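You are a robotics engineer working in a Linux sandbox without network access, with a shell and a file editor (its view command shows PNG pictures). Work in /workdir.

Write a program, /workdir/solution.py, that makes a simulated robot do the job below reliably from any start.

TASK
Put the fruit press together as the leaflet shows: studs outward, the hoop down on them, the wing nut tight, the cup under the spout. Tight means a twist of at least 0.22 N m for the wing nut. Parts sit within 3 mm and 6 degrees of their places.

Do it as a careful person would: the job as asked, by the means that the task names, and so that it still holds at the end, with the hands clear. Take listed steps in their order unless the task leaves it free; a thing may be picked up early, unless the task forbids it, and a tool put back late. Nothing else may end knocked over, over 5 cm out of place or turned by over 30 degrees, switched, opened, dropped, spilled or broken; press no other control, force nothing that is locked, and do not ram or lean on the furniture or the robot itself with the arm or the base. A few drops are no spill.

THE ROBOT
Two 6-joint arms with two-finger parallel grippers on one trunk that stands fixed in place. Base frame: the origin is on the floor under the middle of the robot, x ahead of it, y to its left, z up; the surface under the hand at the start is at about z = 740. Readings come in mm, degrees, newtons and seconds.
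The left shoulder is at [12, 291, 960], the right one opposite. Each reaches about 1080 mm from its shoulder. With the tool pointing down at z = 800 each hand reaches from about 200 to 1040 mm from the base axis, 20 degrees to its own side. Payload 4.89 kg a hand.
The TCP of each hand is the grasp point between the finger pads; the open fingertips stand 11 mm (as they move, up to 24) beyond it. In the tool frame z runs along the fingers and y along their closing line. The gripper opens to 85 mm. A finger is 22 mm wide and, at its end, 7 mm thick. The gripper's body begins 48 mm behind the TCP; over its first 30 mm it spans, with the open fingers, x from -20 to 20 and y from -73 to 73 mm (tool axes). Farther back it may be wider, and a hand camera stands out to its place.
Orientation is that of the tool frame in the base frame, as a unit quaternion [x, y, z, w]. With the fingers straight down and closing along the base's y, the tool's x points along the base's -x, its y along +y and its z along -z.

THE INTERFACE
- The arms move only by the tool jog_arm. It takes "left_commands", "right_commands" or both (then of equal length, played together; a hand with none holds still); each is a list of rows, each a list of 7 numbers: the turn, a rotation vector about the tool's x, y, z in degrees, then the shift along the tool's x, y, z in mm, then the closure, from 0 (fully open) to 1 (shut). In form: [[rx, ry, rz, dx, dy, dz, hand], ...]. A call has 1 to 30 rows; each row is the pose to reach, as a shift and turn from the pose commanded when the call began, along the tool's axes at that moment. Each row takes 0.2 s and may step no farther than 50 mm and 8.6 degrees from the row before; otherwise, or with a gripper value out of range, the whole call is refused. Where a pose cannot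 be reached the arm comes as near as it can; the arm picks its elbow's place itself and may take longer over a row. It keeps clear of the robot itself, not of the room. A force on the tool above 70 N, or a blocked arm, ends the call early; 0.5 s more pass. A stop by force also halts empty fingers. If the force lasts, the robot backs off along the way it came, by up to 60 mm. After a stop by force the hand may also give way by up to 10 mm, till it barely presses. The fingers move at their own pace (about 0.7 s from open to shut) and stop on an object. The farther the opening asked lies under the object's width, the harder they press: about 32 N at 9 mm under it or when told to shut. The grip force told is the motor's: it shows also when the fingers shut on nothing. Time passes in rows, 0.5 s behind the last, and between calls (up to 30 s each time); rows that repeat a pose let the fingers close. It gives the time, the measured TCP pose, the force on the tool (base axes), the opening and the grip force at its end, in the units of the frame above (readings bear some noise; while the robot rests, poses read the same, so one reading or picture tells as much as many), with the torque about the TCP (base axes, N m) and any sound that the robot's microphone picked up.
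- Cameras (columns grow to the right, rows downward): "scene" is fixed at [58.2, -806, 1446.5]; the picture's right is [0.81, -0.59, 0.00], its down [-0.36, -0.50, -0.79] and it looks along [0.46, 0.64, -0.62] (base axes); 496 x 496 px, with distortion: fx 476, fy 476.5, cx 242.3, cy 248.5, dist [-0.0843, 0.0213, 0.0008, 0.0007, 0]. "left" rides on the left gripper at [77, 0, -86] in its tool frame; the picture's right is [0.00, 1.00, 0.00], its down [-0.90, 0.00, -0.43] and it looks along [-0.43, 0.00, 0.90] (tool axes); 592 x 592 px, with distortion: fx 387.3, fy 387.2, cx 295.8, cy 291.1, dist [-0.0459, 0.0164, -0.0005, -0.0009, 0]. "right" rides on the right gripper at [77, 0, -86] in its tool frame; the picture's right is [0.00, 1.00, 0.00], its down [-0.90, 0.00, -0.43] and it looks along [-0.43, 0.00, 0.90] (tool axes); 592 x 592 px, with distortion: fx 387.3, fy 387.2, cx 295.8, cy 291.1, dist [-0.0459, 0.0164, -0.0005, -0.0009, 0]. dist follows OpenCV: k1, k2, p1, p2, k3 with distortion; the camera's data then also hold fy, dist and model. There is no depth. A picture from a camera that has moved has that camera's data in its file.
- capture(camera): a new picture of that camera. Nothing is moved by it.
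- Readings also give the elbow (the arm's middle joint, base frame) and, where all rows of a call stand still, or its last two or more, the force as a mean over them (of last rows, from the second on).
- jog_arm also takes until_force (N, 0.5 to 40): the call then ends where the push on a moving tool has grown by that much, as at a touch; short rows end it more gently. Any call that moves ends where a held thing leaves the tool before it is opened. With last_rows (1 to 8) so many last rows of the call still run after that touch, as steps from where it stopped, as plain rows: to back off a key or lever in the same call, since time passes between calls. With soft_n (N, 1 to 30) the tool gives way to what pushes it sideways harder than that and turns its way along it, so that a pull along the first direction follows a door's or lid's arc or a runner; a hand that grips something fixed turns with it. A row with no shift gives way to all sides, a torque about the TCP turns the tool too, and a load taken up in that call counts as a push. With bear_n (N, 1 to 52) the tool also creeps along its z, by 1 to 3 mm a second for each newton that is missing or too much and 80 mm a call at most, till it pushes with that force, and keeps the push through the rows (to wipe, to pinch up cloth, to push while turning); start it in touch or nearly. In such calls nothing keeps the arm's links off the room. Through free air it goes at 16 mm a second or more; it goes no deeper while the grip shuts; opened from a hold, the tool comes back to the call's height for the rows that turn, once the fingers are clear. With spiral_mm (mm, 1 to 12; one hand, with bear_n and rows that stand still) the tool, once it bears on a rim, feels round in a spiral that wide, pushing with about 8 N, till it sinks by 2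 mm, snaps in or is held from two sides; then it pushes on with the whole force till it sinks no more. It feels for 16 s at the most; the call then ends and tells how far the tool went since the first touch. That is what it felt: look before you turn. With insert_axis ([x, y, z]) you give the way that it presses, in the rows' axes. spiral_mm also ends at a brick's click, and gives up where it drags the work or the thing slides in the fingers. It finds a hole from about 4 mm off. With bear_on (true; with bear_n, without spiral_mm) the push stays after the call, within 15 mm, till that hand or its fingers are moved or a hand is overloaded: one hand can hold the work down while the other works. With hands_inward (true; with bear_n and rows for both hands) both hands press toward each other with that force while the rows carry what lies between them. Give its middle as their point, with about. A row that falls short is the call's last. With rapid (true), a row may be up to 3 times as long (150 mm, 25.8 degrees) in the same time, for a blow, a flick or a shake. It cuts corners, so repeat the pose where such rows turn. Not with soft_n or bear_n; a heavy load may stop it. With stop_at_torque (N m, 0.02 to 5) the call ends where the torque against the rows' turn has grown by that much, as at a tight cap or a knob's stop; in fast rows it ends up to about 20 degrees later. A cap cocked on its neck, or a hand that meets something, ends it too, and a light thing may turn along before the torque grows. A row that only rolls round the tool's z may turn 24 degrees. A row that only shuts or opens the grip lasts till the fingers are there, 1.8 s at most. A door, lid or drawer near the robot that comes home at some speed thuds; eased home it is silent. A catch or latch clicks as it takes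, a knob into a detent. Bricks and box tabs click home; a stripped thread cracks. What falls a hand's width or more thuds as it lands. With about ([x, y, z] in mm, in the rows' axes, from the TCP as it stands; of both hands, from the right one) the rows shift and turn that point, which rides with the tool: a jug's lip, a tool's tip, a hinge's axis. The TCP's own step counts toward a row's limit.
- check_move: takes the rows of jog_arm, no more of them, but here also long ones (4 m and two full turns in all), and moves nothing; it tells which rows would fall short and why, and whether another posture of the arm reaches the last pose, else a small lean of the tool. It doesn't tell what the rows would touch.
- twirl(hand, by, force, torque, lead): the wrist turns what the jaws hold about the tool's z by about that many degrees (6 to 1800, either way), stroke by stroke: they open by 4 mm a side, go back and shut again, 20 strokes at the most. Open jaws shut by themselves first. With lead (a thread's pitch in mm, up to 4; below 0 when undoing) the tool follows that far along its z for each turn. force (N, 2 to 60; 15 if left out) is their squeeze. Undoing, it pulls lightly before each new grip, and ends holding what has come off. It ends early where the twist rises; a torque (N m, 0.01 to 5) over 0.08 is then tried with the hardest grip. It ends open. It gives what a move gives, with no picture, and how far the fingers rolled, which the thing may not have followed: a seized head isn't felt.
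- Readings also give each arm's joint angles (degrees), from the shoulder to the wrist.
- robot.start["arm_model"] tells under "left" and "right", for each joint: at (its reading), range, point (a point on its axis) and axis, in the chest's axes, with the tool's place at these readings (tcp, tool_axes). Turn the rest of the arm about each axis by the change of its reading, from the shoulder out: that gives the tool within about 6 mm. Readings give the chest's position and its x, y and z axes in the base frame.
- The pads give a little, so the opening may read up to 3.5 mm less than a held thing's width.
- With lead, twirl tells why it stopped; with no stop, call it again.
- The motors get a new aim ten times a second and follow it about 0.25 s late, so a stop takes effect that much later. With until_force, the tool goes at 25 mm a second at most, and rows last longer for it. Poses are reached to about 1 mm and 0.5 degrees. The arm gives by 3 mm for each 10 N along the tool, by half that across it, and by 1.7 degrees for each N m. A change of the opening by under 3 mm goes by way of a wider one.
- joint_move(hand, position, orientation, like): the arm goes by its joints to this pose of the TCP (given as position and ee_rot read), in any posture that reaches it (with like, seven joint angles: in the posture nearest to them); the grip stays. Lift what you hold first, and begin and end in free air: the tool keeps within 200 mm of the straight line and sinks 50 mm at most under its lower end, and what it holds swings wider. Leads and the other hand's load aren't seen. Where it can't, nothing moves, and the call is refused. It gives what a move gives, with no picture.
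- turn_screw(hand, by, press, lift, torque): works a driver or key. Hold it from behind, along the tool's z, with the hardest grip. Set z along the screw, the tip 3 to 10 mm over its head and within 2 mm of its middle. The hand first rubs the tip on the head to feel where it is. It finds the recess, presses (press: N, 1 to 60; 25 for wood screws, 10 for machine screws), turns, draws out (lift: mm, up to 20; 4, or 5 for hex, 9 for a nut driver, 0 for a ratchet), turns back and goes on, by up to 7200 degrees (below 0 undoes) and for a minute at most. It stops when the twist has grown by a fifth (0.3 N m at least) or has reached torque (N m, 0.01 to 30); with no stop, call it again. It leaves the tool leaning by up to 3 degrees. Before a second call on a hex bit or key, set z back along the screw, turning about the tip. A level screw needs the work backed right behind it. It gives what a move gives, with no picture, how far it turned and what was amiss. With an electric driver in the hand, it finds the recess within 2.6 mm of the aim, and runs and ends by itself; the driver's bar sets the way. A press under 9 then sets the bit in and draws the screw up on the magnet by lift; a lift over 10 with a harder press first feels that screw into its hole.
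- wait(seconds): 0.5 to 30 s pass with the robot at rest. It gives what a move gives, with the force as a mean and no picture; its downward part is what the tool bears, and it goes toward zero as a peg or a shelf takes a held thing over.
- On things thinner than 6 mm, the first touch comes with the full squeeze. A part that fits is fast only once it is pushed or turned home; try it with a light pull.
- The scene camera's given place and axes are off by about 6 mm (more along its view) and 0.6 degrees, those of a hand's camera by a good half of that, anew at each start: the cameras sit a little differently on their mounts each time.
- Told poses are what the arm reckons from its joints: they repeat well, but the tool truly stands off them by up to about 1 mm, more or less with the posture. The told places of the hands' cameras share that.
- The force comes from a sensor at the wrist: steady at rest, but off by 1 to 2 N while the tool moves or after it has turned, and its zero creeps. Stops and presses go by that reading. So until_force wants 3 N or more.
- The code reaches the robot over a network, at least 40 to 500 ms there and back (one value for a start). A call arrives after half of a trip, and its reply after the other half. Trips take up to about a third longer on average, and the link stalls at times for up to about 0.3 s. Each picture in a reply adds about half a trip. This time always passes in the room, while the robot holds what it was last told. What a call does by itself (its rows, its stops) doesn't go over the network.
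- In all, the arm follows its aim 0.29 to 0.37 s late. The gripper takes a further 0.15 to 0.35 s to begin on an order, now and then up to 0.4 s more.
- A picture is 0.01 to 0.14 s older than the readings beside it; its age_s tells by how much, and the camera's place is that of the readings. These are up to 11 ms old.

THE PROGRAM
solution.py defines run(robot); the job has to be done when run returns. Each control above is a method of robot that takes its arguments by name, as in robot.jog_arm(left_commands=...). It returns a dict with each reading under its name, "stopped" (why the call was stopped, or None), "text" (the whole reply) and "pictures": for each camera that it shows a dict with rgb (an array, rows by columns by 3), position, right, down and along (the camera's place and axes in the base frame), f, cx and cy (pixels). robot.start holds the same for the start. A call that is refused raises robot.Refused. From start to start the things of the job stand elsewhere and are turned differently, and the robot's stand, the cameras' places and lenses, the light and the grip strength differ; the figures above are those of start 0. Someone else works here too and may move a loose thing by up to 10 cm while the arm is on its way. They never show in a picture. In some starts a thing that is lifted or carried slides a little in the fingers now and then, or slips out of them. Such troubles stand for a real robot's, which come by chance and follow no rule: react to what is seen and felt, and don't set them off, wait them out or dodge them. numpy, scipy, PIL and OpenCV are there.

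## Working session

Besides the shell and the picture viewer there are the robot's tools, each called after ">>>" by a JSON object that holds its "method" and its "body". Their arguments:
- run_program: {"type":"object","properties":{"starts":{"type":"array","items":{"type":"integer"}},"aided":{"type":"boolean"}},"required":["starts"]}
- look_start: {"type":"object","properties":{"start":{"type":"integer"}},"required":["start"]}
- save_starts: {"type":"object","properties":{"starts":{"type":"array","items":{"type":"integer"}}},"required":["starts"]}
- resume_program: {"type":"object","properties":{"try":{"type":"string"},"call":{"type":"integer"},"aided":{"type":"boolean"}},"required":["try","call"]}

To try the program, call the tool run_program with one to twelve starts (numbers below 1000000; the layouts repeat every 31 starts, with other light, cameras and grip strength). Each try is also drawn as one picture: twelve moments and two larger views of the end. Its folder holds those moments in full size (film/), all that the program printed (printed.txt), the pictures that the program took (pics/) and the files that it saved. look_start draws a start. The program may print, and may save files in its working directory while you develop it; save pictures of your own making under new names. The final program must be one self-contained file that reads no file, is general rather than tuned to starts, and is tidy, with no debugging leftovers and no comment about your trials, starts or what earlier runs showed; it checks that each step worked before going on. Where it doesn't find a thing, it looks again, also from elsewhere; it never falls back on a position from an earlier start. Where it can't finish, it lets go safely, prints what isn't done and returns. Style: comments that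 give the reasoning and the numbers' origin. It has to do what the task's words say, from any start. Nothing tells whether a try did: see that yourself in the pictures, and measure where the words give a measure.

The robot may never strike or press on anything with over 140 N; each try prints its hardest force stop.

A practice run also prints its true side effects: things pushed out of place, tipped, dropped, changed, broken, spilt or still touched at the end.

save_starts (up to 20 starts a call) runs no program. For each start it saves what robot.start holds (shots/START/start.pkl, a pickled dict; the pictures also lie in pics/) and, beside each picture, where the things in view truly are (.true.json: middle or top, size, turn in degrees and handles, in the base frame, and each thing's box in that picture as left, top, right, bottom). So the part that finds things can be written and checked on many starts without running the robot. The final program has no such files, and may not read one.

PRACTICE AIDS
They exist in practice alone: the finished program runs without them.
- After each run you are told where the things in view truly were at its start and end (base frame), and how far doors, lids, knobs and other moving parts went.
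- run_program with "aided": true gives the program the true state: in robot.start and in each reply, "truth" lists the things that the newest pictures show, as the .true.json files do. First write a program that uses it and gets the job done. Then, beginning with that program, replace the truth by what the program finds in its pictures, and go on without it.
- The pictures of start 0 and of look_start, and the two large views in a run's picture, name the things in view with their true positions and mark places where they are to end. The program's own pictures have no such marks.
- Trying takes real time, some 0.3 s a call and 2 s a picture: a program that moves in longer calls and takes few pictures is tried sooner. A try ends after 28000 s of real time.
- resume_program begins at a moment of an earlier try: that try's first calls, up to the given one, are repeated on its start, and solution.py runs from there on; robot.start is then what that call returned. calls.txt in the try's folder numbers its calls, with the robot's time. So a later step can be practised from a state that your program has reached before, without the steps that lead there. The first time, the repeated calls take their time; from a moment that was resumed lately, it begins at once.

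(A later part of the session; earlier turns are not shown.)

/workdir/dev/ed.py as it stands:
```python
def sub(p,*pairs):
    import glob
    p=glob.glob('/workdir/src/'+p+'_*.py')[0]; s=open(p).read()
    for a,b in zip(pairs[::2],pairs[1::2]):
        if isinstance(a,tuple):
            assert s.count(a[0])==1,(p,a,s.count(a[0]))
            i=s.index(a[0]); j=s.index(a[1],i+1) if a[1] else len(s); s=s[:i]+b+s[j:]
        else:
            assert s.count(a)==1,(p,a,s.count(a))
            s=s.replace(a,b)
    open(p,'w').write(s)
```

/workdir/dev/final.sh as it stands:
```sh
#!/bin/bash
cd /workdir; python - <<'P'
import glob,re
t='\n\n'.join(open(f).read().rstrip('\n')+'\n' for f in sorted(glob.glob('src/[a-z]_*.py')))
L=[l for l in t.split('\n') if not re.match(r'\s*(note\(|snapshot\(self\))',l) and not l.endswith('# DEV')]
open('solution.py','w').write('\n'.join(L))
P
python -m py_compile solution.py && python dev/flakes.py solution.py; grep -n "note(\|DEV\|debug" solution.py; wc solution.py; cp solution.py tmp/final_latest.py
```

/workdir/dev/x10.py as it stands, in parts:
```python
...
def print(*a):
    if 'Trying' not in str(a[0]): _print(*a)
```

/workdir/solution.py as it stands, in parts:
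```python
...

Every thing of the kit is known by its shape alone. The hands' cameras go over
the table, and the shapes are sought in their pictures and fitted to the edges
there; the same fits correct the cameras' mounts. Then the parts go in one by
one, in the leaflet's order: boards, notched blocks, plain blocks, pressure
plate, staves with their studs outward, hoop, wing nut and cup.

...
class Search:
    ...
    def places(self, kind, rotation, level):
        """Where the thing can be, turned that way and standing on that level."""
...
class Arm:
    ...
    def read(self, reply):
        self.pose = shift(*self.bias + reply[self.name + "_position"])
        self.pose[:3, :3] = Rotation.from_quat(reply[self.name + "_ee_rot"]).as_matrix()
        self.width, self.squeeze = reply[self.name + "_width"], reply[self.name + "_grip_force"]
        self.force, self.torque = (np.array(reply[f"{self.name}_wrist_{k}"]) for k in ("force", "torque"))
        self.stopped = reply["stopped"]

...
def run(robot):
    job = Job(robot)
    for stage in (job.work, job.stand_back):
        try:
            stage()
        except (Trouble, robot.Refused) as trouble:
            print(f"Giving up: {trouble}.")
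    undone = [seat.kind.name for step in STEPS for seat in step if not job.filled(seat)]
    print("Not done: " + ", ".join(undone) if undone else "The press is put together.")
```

```bash
cd /workdir && cat src/c_view.py
```

```text
# --------------------------------------------------------------------------
# Pictures, and fitting shapes to them
# --------------------------------------------------------------------------

FAR = 5000.0  # a depth beyond everything


def ramp(value, low, high):
    return np.clip((value - low) / (high - low), 0, 1)


def lookup(image, pixels):
    """The image's values at the nearest pixels; its border stands for all outside."""
    columns = np.clip(pixels[..., 0] + 0.5, 0, image.shape[1] - 1).astype(int)
    rows = np.clip(pixels[..., 1] + 0.5, 0, image.shape[0] - 1).astype(int)
    return image[rows, columns]


class Camera:
    """What is learned about one camera: how it truly sits, and its colour cast."""

    play = (3, 3, 5, 0.3, 0.3, 0.3)  # how far it may sit off, from the robot's description

    def __init__(self):
        self.correction = np.eye(4)
        self.casts = []


class View:
    """One picture, freed of lens distortion, and the hand that hides a part of it."""

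    play = (0.5, 0.5, 0.5, 0.06, 0.06, 0.06)  # how far the arm may stand off what it tells

    def __init__(self, picture, camera, hand=None):
        self.correction = np.eye(4)
        self.camera, self.hand = camera, [hand] if hand else []
        self.told = shift(*picture["position"])
        axes = np.array([picture[k] for k in ("right", "down", "along")], float).T
        self.told[:3, :3] = Rotation.from_matrix(axes).as_matrix()
        self.lens = np.array([[picture["f"], 0, picture["cx"]],
                              [0, picture.get("fy", picture["f"]), picture["cy"]], [0, 0, 1]])
        raw = np.asarray(picture["rgb"], np.float32)
        maps = cv2.initUndistortRectifyMap(self.lens, np.array(picture.get("dist", [0] * 5), float),
                                           None, self.lens, raw.shape[1::-1], cv2.CV_32FC1)
        flat = cv2.remap(raw, *maps, cv2.INTER_CUBIC, borderMode=cv2.BORDER_REPLICATE)
        self.image = np.clip(cv2.GaussianBlur(flat, (0, 0), 0.7), 0, 255)
        self._likeness = {}
        # The table is grey and nearly all else is warmer, so the cooler pixels give the cast.
        logs = np.log(cv2.resize(self.image, (64, 64), interpolation=cv2.INTER_AREA).reshape(-1, 3) + 8)
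        logs = logs[(logs.min(1) > np.log(70)) & (logs.max(1) < np.log(245))]
        logs = logs[abs(logs[:, 0] - logs[:, 2] - 0.1) < 0.25]
        if len(logs) > 200 or not camera.casts:
            camera.casts.append(np.percentile(np.vstack([logs[:, :1] - logs, [0, 0, 0]]), 35, axis=0))

    @property
    def pose(self):
        return self.told @ self.camera.correction @ self.correction

    @property
    def eye(self):
        return self.pose[:3, 3]

    @property
    def matrix(self):
        return self.lens @ inverse(self.pose)[:3]

    def project(self, points):
        """Pixels and depths of base-frame points."""
        rays = apply(self.matrix, points)
        return rays[..., :2] / np.maximum(rays[..., 2:], 1e-3), rays[..., 2]

    def likeness(self, colour):
        """For each pixel, from 0 to 1, whether it can be of that colour."""
        if colour not in self._likeness:
            smooth = cv2.GaussianBlur(self.image, (0, 0), 0.8)
            logs = np.log(smooth + 8)
            _, red, warm = np.moveaxis(logs[..., :1] - logs - np.median(self.camera.casts, axis=0), 2, 0)
            if colour == "wood":  # brass too, and whatever glare has bleached
                like = ramp(warm, 0.14, 0.28) * ramp(red - 0.68 * warm, 0.1, 0)
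                like = np.maximum(like, ramp(smooth[..., 1], 225, 245))
            elif colour == "red":
                like = ramp(red - 0.62 * warm, 0.08, 0.16)
            else:
                like = ramp(abs(warm), 0.2, 0.12) * ramp(smooth[..., 1], 25, 45)
            self._likeness[colour] = like.astype(np.float16)
        return self._likeness[colour]

    def grain(self):
        """Direction of the nearest edge at each pixel, as a vector at twice its angle."""
        logs = np.log(self.image + 25)
        dx, dy = (cv2.Sobel(logs, -1, i, 1 - i) / 8 for i in (1, 0))
        xx, yy, xy = (cv2.GaussianBlur((a * b).sum(2), (0, 0), 1.3) for a, b in ((dx, dx), (dy, dy), (dx, dy)))
        return np.float16(np.dstack([xx - yy, 2 * xy]) / (xx + yy + 0.03 ** 2)[..., None])

    def cover(self, bodies):
        """For each pixel, the depth beyond which the hand or the bodies hide everything."""
        depth = np.full(self.image.shape[:2], FAR, np.float32)
        patches = [self.project(apply(body.pose, hull)) for body in self.hand + bodies for hull in body.shape.hulls]
        for pixels, depths in sorted(patches, key=lambda patch: -patch[1].max()):
            if depths.min() > 1:
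                cv2.fillConvexPoly(depth, cv2.convexHull(np.round(pixels).astype(np.int32)), depths.max())
        depth[:2] = depth[-2:] = depth[:, :2] = depth[:, -2:] = 0
        return depth

    def shows(self, points, bodies=()):
        """Which points are in the picture, hidden neither by the hand nor by the bodies."""
        pixels, depths = self.project(points)
        free = (depths > 20) & np.all((pixels > 5) & (pixels < np.array(self.image.shape[1::-1]) - 6), 1)
        eye = self.eye
        rays = unit(points - eye)
        for body, margin in [(b, 1.0) for b in self.hand] + [(b, 0.5) for b in bodies]:
            to_body = body.centre - eye
            if free.any() and np.min(to_body @ to_body - (rays @ to_body) ** 2) < (body.shape.radius + 3) ** 2:
                back = inverse(body.pose)
                free[free] = ~body.shape.hides(apply(back, eye), apply(back, points[free]), margin)
        return free


class Match:
    """A body's edges in one picture, each sample with the steps in colour found across it."""

    def __init__(self, view, body, others, reach):
        self.view, self.body = view, body
        shape = body.shape
        eye = apply(inverse(body.pose), view.eye)
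        facing, inward = shape.facing(eye)
        which = np.flatnonzero(facing)
        which = which[view.shows(apply(body.pose, shape.points[which]), [b for b in others if b is not body])]
        self.which = which = which[~shape.hides(eye, shape.points[which], -0.15)]
        if len(which) == 0:
            return
        self.pixels = view.project(self.points())[0]
        along = view.project(apply(body.pose, shape.points[which] + shape.tangents[which]))[0] - self.pixels
        # An edge that points at the camera is short in the picture and counts less.
        self.lengths = np.minimum(norm(along) * shape.spacing / 2.5, 1)
        along = unit(along)
        self.across = along[:, ::-1] * [1, -1]
        steps = np.arange(-reach - 1, reach + 1.01, 0.5)
        line = self.pixels[:, None] + steps[:, None] * self.across[:, None]
        strips = [cv2.remap(view.image, (line + k * along[:, None]).astype(np.float32), None,
                            cv2.INTER_CUBIC, borderMode=cv2.BORDER_REPLICATE) for k in (-1.5, 0, 1.5)]
        profile = sum(strips) / 3
        change = profile[:, 2:] - profile[:, :-2]
        slope = norm(change)
        before, here, after = slope[:, :-2], slope[:, 1:-1], slope[:, 2:]
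        # A step that runs some other way changes along the edge as well.
        skew = norm(strips[2] - strips[0])[:, 2:-2] / 2
        contrast = np.maximum(here - skew, 0) / (norm(profile[:, 2:-2]) + 40)
        strength = ((here > before) & (here >= after)) * contrast ** 2 / (contrast ** 2 + 0.025 ** 2)
        strength *= ~shape.ridge[which, None] | (change[:, 1:-1].sum(2) > 0)
        if body.colour:
            inside = line[:, 2:-2] + 1.5 * (inward[which, None] * self.across)[:, None]
            strength *= 0.25 + 0.75 * lookup(view.likeness(body.colour), inside)
        offset = steps[2:-2] + np.clip(0.25 * (before - after) / np.minimum(before - 2 * here + after, -1e-6), -1, 1)
        self.profile = cv2.GaussianBlur(cv2.dilate(strength, np.ones((1, 3))), (7, 1), 1.2) * self.lengths[:, None]
        best = np.argsort(-strength, 1)[:, :5]
        self.offsets, self.strengths = np.take_along_axis(offset, best, 1), np.take_along_axis(strength, best, 1)

    def points(self):
        return apply(self.body.pose, self.body.shape.points[self.which])

    def residuals(self, width):
        """Pixels from each sample to its likeliest step, and that step's weight."""
        moved = np.sum((self.view.project(self.points())[0] - self.pixels) * self.across, 1)
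        left = self.offsets - moved[:, None]
        weights = self.strengths * np.exp(-0.5 * (left / width) ** 2)
        best = np.arange(len(left)), weights.argmax(1)
        return left[best], weights[best] * self.lengths

    def slopes(self, frame):
        """Pixels by which the samples move for a small twist of `frame`."""
        matrix, points = self.view.matrix, self.points()
        pixels, depths = self.view.project(points)
        pull = np.c_[self.across, -np.sum(self.across * pixels, 1)] / depths[:, None] @ matrix[:, :3] @ frame[:3, :3]
        return np.c_[pull, np.radians(np.cross(apply(inverse(frame), points), pull))]


def matches(body, views, others, reach):
    return [m for m in (Match(view, body, others, reach) for view in views) if len(m.which)]


# How far a pose may be off before it is fitted: shifts along, then turns about x, y and z.
STANDING = (8, 8, 0.02, 0.01, 0.01, 10)
ROUND = (8, 8, 0.02, 0.01, 0.01, 0.01)
ANYHOW = (8, 8, 8, 10, 10, 10)
EDGE_NOISE = 1.5  # pixels; more than a sample's own, since neighbours err together
DICE = np.random.default_rng(0).normal(size=(600, 6)) * np.linspace(0, 1, 600)[:, None] ** 0.3


def hunt(found, frame, play, reach):
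    """The small motion that puts most samples on steps, by trial: descent gets caught on parallel edges."""
    slopes = np.vstack([match.slopes(frame) for match in found])
    every = len(slopes) // 500 + 1
    slopes, profile = slopes[::every], np.vstack([match.profile for match in found])[::every]
    rows, middle = np.arange(len(slopes)), profile.shape[1] // 2
    best = np.zeros((6, 6))
    for pixels in (reach / 3, reach / 5, reach / 9, reach / 16):
        scatter = np.linalg.inv(slopes.T @ slopes / len(slopes) / pixels ** 2 + np.diag(1 / np.square(play)))
        steps = np.tile(best, (len(DICE) // 6, 1)) + DICE @ np.linalg.cholesky(scatter).T
        steps = np.vstack([best, steps])
        columns = np.clip(2 * steps @ slopes.T + middle + 0.5, 0, 2 * middle).astype(int)
        best = steps[np.argsort(norm(steps / play) ** 2 - profile[rows, columns].sum(1))[:6]]
    return best[0]


def fit(bodies, views, others, play, reaches, frame=None, adjust=()):
    """Move the bodies, and the cameras and views in `adjust`, till the edges match the pictures.

    `play` is in the axes of `frame`, or of the base at each body's centre.
    `reaches` tell, round by round, within how many pixels edges are sought.
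    """
    frames = [shift(*body.centre) if frame is None else frame for body in bodies]
    starts = [body.pose for body in bodies]
    stiffness = (EDGE_NOISE / np.ravel([play] * len(bodies) + [each.play for each in adjust])) ** 2
    state = np.array([np.zeros(6)] * len(bodies) + [untwist(each.correction) for each in adjust])

    def update():
        for body, axes, start, step in zip(bodies, frames, starts, state):
            body.pose = axes @ twist(step) @ inverse(axes) @ start
        for each, step in zip(adjust, state[len(bodies):]):
            each.correction = twist(step)

    for reach in reaches:
        found = [(i, m) for i, body in enumerate(bodies) for m in matches(body, views, others, reach)]
        if reach > 4 and len(state) == 1 and found:
            state += hunt([match for _, match in found], frames[0], play, reach)
            update()
            reach = 4
        for width in (reach / 2, reach / 3, reach / 4):
            normal, right = np.diag(stiffness), -stiffness * state.ravel()
            for i, match in found:
                left, weight = match.residuals(width)
                owners = [len(bodies) + k for k, each in enumerate(adjust) if each in (match.view, match.view.camera)]
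                slopes = np.hstack([match.slopes(frames[i])] + [-match.slopes(match.view.pose) for _ in owners])
                where = np.ravel([6 * k + np.arange(6) for k in [i] + owners])
                normal[np.ix_(where, where)] += slopes.T @ (slopes * weight[:, None])
                right[where] += slopes.T @ (weight * left)
            state += np.linalg.solve(normal, right).reshape(-1, 6)
            update()


def support(body, views, others):
    """The share of the body's visible edges that the pictures confirm."""
    found = matches(body, views, others, 3)
    return sum(m.residuals(1.2)[1].sum() for m in found) / (sum(m.lengths.sum() for m in found) + 5)


def stud_evidence(stave, view, others):
    """From -1 to 1: whether the picture shows a stud where this pose has it.

    The grain runs along a stave, so only the stud differs from what lies
    11 mm above and below it; and brass is yellower than the wood.
    """
    spots = STUD + 1.7 * np.array(list(itertools.product((-1, 0, 1), repeat=3)))
    seen = view.shows(apply(stave.pose, spots), [b for b in others if b is not stave] + [Body(PLANK, stave.pose)])
    if seen.mean() < 0.45:
        return 0.0
    logs = np.log([lookup(view.image, view.project(apply(stave.pose, spots[seen] + k * Z))[0]) + 10
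                   for k in (0, -11, 11)])
    warm = lookup(view.likeness("wood"), view.project(apply(stave.pose, spots[seen]))[0])
    contrast = np.mean(norm(logs[0] - logs[1:]).min(0) * warm)
    yellow = logs @ [-1, 2, -1]
    yellower = (yellow[0] - yellow[1:]).min(0).mean()
    return min(1, ramp(contrast, 0.12, 0.45) + ramp(yellower, 0, 0.05) + ramp(yellow[0].mean(), 0.15, 0.28) - 1)
```

```bash
cd /workdir && cat src/d_find.py
```

```text
# --------------------------------------------------------------------------
# Finding things: colour says where a thing can be, edge directions rank the
# poses there, and the best of these are fitted and must be well confirmed.
# --------------------------------------------------------------------------

GRID = 4.0  # mm; about three pixels from a viewing distance
SEEN = 0.4  # share of confirmed edges; a true pose has 0.5 to 0.8, chance under 0.3


def yaws(kind, rest=np.eye(4)):
    """The rest turned about the vertical, in steps that move its ends by about 7 mm."""
    fold = kind.fold if abs(rest[2, 2]) > 0.999 else 1
    if fold == 0:
        return [rest]
    reach = norm(apply(rest, kind.shape.corners - kind.shape.centre)[:, :2]).max()
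    count = int(np.ceil(2 * np.pi * reach / 7.5 / fold))
    return [turn(Z, 360 / fold * k / count) @ rest for k in range(count)]


def colour_share(views, covers, colour, low, cells, farthest=800):
    """For each cell of a grid, the share of the pictures that show the colour there."""
    nx, ny, nz = cells
    votes, voters = np.zeros((2, nz, nx, ny), np.float32)
    rows, columns = np.ogrid[:nx, :ny]
    for view, cover in zip(views, covers):
        both = np.dstack([cv2.dilate(np.float32(view.likeness(colour)), np.ones((5, 5))), cover])
        matrix = view.matrix
        for k in range(nz):
            warp = np.c_[GRID * matrix[:, 1], GRID * matrix[:, 0], apply(matrix, low + GRID * k * Z)]
            layer = cv2.warpPerspective(both, warp, (ny, nx), flags=cv2.INTER_NEAREST | cv2.WARP_INVERSE_MAP)
            depth = warp[2, 0] * columns + warp[2, 1] * rows + warp[2, 2]
            sees = (depth > 40) & (depth < np.minimum(layer[..., 1], farthest))
            votes[k] += sees * layer[..., 0]
            voters[k] += sees
    return np.moveaxis(votes / (voters + 0.05), 0, 2)


def plan_view(views, colour, height, farthest):
    """The colour's share on a level plane over all that the arms reach, and that plane's corner."""
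    low = np.array([0, -1100, height])
    cells = int(1400 / GRID), int(2200 / GRID), 1
    return colour_share(views, [view.cover([]) for view in views], colour, low, cells, farthest)[..., 0], low


def table_top(views):
    """The room over the table: its edges are where most rows and columns of the grey area end."""
    share, low = plan_view(views, "grey", TABLE, 900)
    bare = cv2.morphologyEx(np.uint8(share > 0.6), cv2.MORPH_OPEN, np.ones((3, 3)))
    labels = cv2.connectedComponents(bare)[1]
    sizes = np.bincount(labels.ravel(), bare.ravel())
    top = sizes[labels] >= 0.5 * sizes.max()
    edges = []
    for axis, area in enumerate((top, top.T)):
        area = area[:, area.any(0)]
        first, last = (np.convolve(np.bincount(a.argmax(0), minlength=3), (1, 2, 1), "same").argmax() for a in (area, area[::-1]))
        edges += [low[axis] + GRID * first, low[axis] + GRID * (len(area) - 1 - last)]
    return Body(Shape(200).box(*edges, TABLE - 100, TABLE + 400).finish(), np.eye(4))


def best_poses(views, covers, kind, rotation, places, count=30):
    """The best poses among the places, by how well edges in the pictures run along the thing's."""
    shape = kind.shape
    points, tangents, side_a, side_b = (apply(rotation, v[kind.edges]).astype(np.float32) for v in
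                                        (shape.points, shape.tangents, shape.side_a, shape.side_b))
    # Edges along the thing and across it are summed apart: a rail of the rack has only the first.
    lengthwise = abs(shape.tangents[kind.edges, shape.size.argmax()]) > 0.7
    groups = np.c_[lengthwise, ~lengthwise].astype(np.float32)
    total, seen = np.zeros((2, len(places), 2))
    for view, cover in zip(views, covers):
        pixels, depths = view.project(places + points.mean(0))
        size = view.lens[0, 0] * shape.radius / 2 / np.maximum(depths, 1)
        inside = np.all(abs(pixels - view.lens[:2, 2]) < view.lens[:2, 2] + size[:, None], 1)
        live = np.flatnonzero(inside & (depths > 60) & (total.sum(1) + 5 > 0.3 * seen.sum(1)))
        if len(live) == 0:
            continue
        matrix = view.matrix.astype(np.float32)
        ahead = tangents @ matrix[:, :3].T
        for batch in np.array_split(live, len(live) // 2000 + 1):
            to_eye = (view.eye - places[batch]).astype(np.float32)
            rays = apply(matrix, places[batch].astype(np.float32))[:, None] + points @ matrix[:, :3].T
            pixels = rays[..., :2] / np.maximum(rays[..., 2:], 1)
            behind = lookup(cover, pixels)
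            visible = (rays[..., 2] < behind) & (
                (to_eye @ side_a.T > np.sum(points * side_a, 1)) | (to_eye @ side_b.T > np.sum(points * side_b, 1)))
            dx, dy = (ahead[:, k] - pixels[..., k] * ahead[:, 2] for k in (0, 1))
            grain = lookup(view.grain, pixels)
            along = (grain[..., 0] * (dy * dy - dx * dx) - 2 * grain[..., 1] * dx * dy) / (dx * dx + dy * dy + 1)
            # An edge against the bare table is rarely there by chance, so it counts more.
            total[batch] += along * visible * np.where(behind < FAR, 1, 1.5) @ groups
            seen[batch] += visible @ groups
    score = np.sort(total / (seen + 20)) @ (0.75, 0.25)
    best = []
    while len(best) < count and len(score) and score.max() > 0.08:
        place = places[score.argmax()]
        best.append((score.max(), shift(*place) @ rotation))
        score[norm(places - place) < 2.5 * GRID] = 0
    return best


class Search:
    """Looks for things within a box over the table, in a set of pictures."""

    def __init__(self, views, known, low, high, table):
        self.views, self.known, self.table = views, list(known), table
        self.debug = DEBUG  # DEV
        self.low = np.array(low, float)
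        self.cells = np.ceil((np.array(high) - self.low) / GRID).astype(int) + 1
        self.covers = [view.cover(self.known) for view in views]
        self.wood = colour_share(self.views, self.covers, "wood", self.low, self.cells)
        self.tops = np.full(self.cells[:2], TABLE)  # how high the known things are around each place
        self.explain(self.known)

    def explain(self, bodies):
        """Known things take up their room, hide what is behind, and their edges speak for nothing else."""
        for k, slab in enumerate(self.wood):  # one at a time, to spare memory
            points = self.low + GRID * np.insert(np.argwhere(slab > 0.3), 0, k, 1)
            taken = self.table.distance(points, 50) > 25
            for body in bodies:
                taken |= body.distance(points, 1) < 0.1
            slab[slab > 0.3] *= ~taken
        for x, y, z in (point for body in bodies if body.kind is not LEAFLET for point in body.cloud):
            i, j = np.maximum(((x, y) - self.low[:2]) // GRID, -5).astype(int)
            patch = self.tops[max(0, i - 4):i + 5, max(0, j - 4):j + 5]
            np.maximum(patch, z, out=patch)
        for view, cover in zip(self.views, self.covers):
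            np.minimum(cover, view.cover(bodies), out=cover)
            for match in (m for body in bodies for m in matches(body, [view], self.known, 2)):
                step = 0.65 * match.body.shape.spacing * match.body.shape.tangents[match.which] @ match.body.pose[:3, :3].T
                ends = view.project(np.stack([match.points() - step, match.points() + step], 1))[0]
                cv2.polylines(cover, list(np.round(ends).astype(np.int32)), False, 0, 3)

    def confirmed(self, thing):
        """Whether two pictures or more show edges of the thing's own, and in all directions: rails alone won't do."""
        views = best_views(thing, self.views)
        # A notched block has nearly all edges of a plain one, but a plain one lacks a good quarter of a notched one's.
        if thing.kind is PLAIN and thing.stands and support(Thing(NOTCHED, thing.pose), views, self.known) > thing.support - 0.1:
            return False
        shown, due, witnesses = np.zeros((3, 3)), np.eye(3), 0
        for match in matches(thing, views, self.known, 3):
            own = lookup(self.covers[self.views.index(match.view)], match.pixels) > 0
            slopes, weights, lengths = match.slopes(np.eye(4))[:, :3], match.residuals(1.2)[1] * own, match.lengths * own
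            shown += slopes.T @ (slopes * weights[:, None])
            due += slopes.T @ (slopes * lengths[:, None])
            witnesses += weights.sum() > 0.3 * lengths.sum() + 5
        weakest = np.linalg.eigvals(np.linalg.solve(due, shown)).real.min()
        self.debug.append((thing, weakest, witnesses))  # DEV
        return witnesses > 1 and (weakest > 0.3 or thing.kind in (LEAFLET, RACK))

    def places(self, kind, rotation, level):
        """Where the thing can be, turned that way and standing on that level."""
        height = level - apply(rotation, kind.shape.corners)[:, 2].min()
        skin = apply(rotation, kind.skin if kind.colour else [(0, 0, 0)])
        layer = max(0, int(round((height + skin[0, 2] - self.low[2]) / GRID)))
        possible = self.wood[:, :, layer:layer + 1] > (0.45 if kind.colour else -1)
        places = np.r_[self.low[:2] - skin[0, :2], height] + GRID * np.argwhere(possible)
        if level > TABLE + 10:  # something must be under it
            cells = np.clip((places + skin.mean(0) - self.low)[:, :2] // GRID, 0, self.cells[:2] - 1).astype(int)
            places = places[self.tops[tuple(cells.T)] > level - 5]
        if kind.colour is None:
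            return places[self.table.distance(places, 50) < 0]
        lack = np.zeros(len(places))
        for n, point in enumerate(skin if len(places) else ()):
            cell = np.clip(np.round((places + point - self.low) / GRID).astype(int), 0, self.cells - 1)
            lack += 1 - self.wood[tuple(cell.T)]
            keep = lack < 0.7 + 0.17 * n
            places, lack = places[keep], lack[keep]
        return places

    def find(self, kind, count, rotations, levels, play=STANDING):
        """Up to `count` well confirmed things that run into nothing."""
        ranked = [each for rotation in rotations for each in best_poses(
            self.views, self.covers, kind, rotation, np.vstack([self.places(kind, rotation, level) for level in levels]))]
        candidates = (Thing(kind, pose) for _, pose in sorted(ranked, key=lambda each: -each[0])[:3000])
        found, spots = [], []
        for _ in range(4):  # a few at a time, since the first few nearly always do
            tried = []
            for thing in candidates:
                if sum(norm(thing.centre - spot) < 20 for spot in spots) < 3 and self.free(thing, 5):
                    spots.append(thing.centre)
                    settle(thing, self.views, self.known, play, (7, 3))
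                    tried.append(thing)
                    if len(tried) >= 4 * (count - len(found)) + 5:
                        break
            for thing in sorted(tried, key=lambda each: -each.support):
                if thing.support > SEEN and self.free(thing, 3) and self.confirmed(thing):
                    found.append(thing)
                    self.known.append(thing)
                    self.explain([thing])
                if len(found) == count:
                    return found
        return found

    def free(self, thing, slack):
        """Whether the thing can be there: borne by something, and within nothing but a thin rail of the rack."""
        if thing.bottom < TABLE - slack or self.table.distance(thing.centre[None], 50)[0] > 20:
            return False
        if any(thing.clearance(other, 0) < -slack - 3 * (other.kind is RACK) or norm(thing.centre - other.centre) < 8
               for other in self.known):
            return False
        return thing.bottom < TABLE + 2 * slack or any(o.distance(thing.cloud, 9).min() < 2 * slack for o in self.known)

    def standing(self, kind, count):
        return self.find(kind, count, yaws(kind), (TABLE, TABLE + 10) if kind is STAVE else (TABLE,))

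    def fallen(self, kind, count, levels):
        """Things in any other attitude: lying flat, and failing that, propped on something."""
        found = []
        for tilts, spins in kind.tumbles:
            if len(found) < count:
                rests = [turn(X, tilt) @ turn(Z, spin) for tilt in tilts for spin in spins]
                rotations = [rotation for rest in rests for rotation in yaws(kind, rest)]
                found += self.find(kind, count - len(found), rotations, levels, ANYHOW)
        return found


def best_views(body, views, count=5):
    """The pictures that show most of the body, and from closest."""
    points = body.cloud[::len(body.shape.cloud) // 20]
    worth = [view.shows(points).mean() / norm(view.eye - body.centre) for view in views]
    return [views[i] for i in np.argsort(worth)[::-1][:count] if worth[i] > 0.3 * max(worth)]


def settle(thing, views, others, play, reaches, frame=None):
    """Fit the thing to the pictures; of a stave, try all four ways round."""
    views = best_views(thing, views)
    fit([thing], views, others, play, reaches, frame)
    thing.support = support(thing, views, others)
    if thing.kind in (PLAIN, HOOP) and thing.pose[2, 2] < -0.1:  # these are the same either way up
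        thing.pose = thing.pose @ about(thing.shape.centre, turn(Y, 180))
    if thing.kind is STAVE and thing.support > 0.25:
        first, results = thing.pose, []
        for k, flip in enumerate(STAVE_FLIPS):
            thing.pose = first @ flip
            if k:
                fit([thing], views, others, play, (5, 3), frame)
            share = support(thing, views, others)
            # Earlier evidence speaks for the way it was; and a stud cannot be in the table.
            merit = (10 * share + sum(stud_evidence(thing, view, others) for view in views)
                     + (k == 0) * min(thing.lead, 3) - 0.5 * max(0, TABLE - 1.5 - thing.bottom))
            results.append((merit, share, thing.pose))
        results.sort(key=lambda each: -each[0])
        _, thing.support, thing.pose = results[0]
        thing.lead = results[0][0] - results[1][0]


def reconsider(thing, views, others):
    """Try the poses that a fallen thing is easily taken for: it rolled about its length, or the nut spun or flipped."""
    start, views, fits = thing.pose, best_views(thing, views), []
    changes = [about(thing.shape.centre, turn(np.eye(3)[thing.shape.size.argmax()], roll)) for roll in (0, 25, -25, 50, -50, 180)]
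    if thing.kind is NUT:
        changes = [about(10.3 * Z, turn(Z, spin) @ turn(X, flip)) for flip in (0, 180) for spin in range(0, 180, 20)]
    for change in changes:
        thing.pose = start @ change
        fit([thing], views, others, ANYHOW, (8, 4, 3))
        fits.append((support(thing, views, others) - 0.03 * bool(fits), thing.pose))
    thing.pose = max(fits, key=lambda each: each[0])[1]


def red_disc(views):
    """Where the pictures show most of a red disc as big as the tray, and how much of it."""
    red, low = plan_view(views, "red", TABLE + TRAY_FLOOR + 6, 3000)
    disc = cv2.getStructuringElement(cv2.MORPH_ELLIPSE, (int(220 / GRID),) * 2).astype(np.float32)
    share = cv2.filter2D(red, -1, disc / disc.sum(), borderType=cv2.BORDER_CONSTANT)
    best = np.argwhere(share >= share.max() - 0.02).mean(0)
    return low + GRID * np.r_[best, 0], share.max()


def press_poses(views, near, reach):
    """The likeliest poses of the press within reach of a point."""
    covers = [view.cover([]) for view in views]
    steps = np.arange(-reach, reach + 1, GRID)
    places = np.array([(near[0] + x, near[1] + y, TABLE) for x in steps for y in steps])
    ranked = [each for rotation in yaws(PRESS) for each in best_poses(views, covers, PRESS, rotation, places, 2)]
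    return [pose for _, pose in sorted(ranked, key=lambda each: -each[0])[:5]]


def press_in(view, near):
    """The press as one picture shows it, or None."""
    tried = [Thing(PRESS, pose) for pose in press_poses([view], near, 32)]
    for press in tried:
        settle(press, [view], [], (8, 8, 8, 0.6, 0.6, 10), (10, 6, 3))
    return max((press for press in tried if press.support > SEEN), key=lambda press: press.support, default=None)


def calibrate(sightings):
    """One pose of the press, and the cameras' mounts, that explain how each picture shows it.

    A mount's error turns with the hand and the press does not, so pictures
    from several sides tell them apart.
    """
    views = [view for view, _ in sightings]
    adjust = with_cameras(views)
    plays = np.ravel([STANDING] + [each.play for each in adjust])
    points = PRESS.shape.points[PRESS.edges]
    seen = np.array([view.project(apply(press.pose, points))[0] for view, press in sightings])
    start = upright(sightings[0][1].pose)
    press = Thing(PRESS, start)

    def misfit(steps):
        press.pose = start @ twist(steps[:6])
        for each, step in zip(adjust, steps[6:].reshape(-1, 6)):
            each.correction = twist(step)
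        errors = [view.project(apply(press.pose, points))[0] for view in views] - seen
        return np.r_[errors.ravel() / EDGE_NOISE, steps / plays]

    misfit(least_squares(misfit, 0 * plays, x_scale=plays).x)
    fit([press], views, [], STANDING, (4, 3), adjust=adjust)
    return press


def with_cameras(views):
    return list({view.camera: None for view in views}) + views
```

```bash
cd /workdir && cat > tmp/e.py <<'E'
exec(open('dev/ed.py').read())
sub('a','''Every thing of the kit is known by its shape alone. The hands' cameras go over
the table, and the shapes are sought in their pictures and fitted to the edges
there; the same fits correct the cameras' mounts. Then the parts go in one by
one, in the leaflet's order: boards, notched blocks, plain blocks, pressure
plate, staves with their studs outward, hoop, wing nut and cup.''','''Of the kit only shapes and colours are known, no places. The hands' cameras go
over the table, and the shapes are sought in their pictures and fitted to the
edges there; the same fits correct the cameras' mounts. Then the parts go in one
by one, in the leaflet's order: boards, notched blocks, plain blocks, pressure
plate, staves with their studs outward, hoop, wing nut and cup.''')
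sub('h','''        except (Trouble, robot.Refused) as trouble:
            print(f"Giving up: {trouble}.")''','''        except Exception as trouble:  # whatever went wrong, the hands must still let go and clear off
            print(f"Giving up: {trouble!r}.")''')
E
python tmp/e.py; dev/final.sh; tail -15 solution.py; df -h /workdir | tail -1; free -m
```

```text
longest line 147
  2219  14719 115722 solution.py
    def stand_back(self):
        self.empty_hands()
        for arm in sorted(self.bench.arms, key=lambda arm: -arm.pose[2, 3]):
            self.bench.park(arm)


def run(robot):
    job = Job(robot)
    for stage in (job.work, job.stand_back):
        try:
            stage()
        except Exception as trouble:  # whatever went wrong, the hands must still let go and clear off
            print(f"Giving up: {trouble!r}.")
    undone = [seat.kind.name for step in STEPS for seat in step if not job.filled(seat)]
    print("Not done: " + ", ".join(undone) if undone else "The press is put together.")
/dev/vda        252G  7.6G   74G  10% /
               total        used        free      shared  buff/cache   available
Mem:            3984         384        3521          13         331        3600
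Swap:              0           0           0
```

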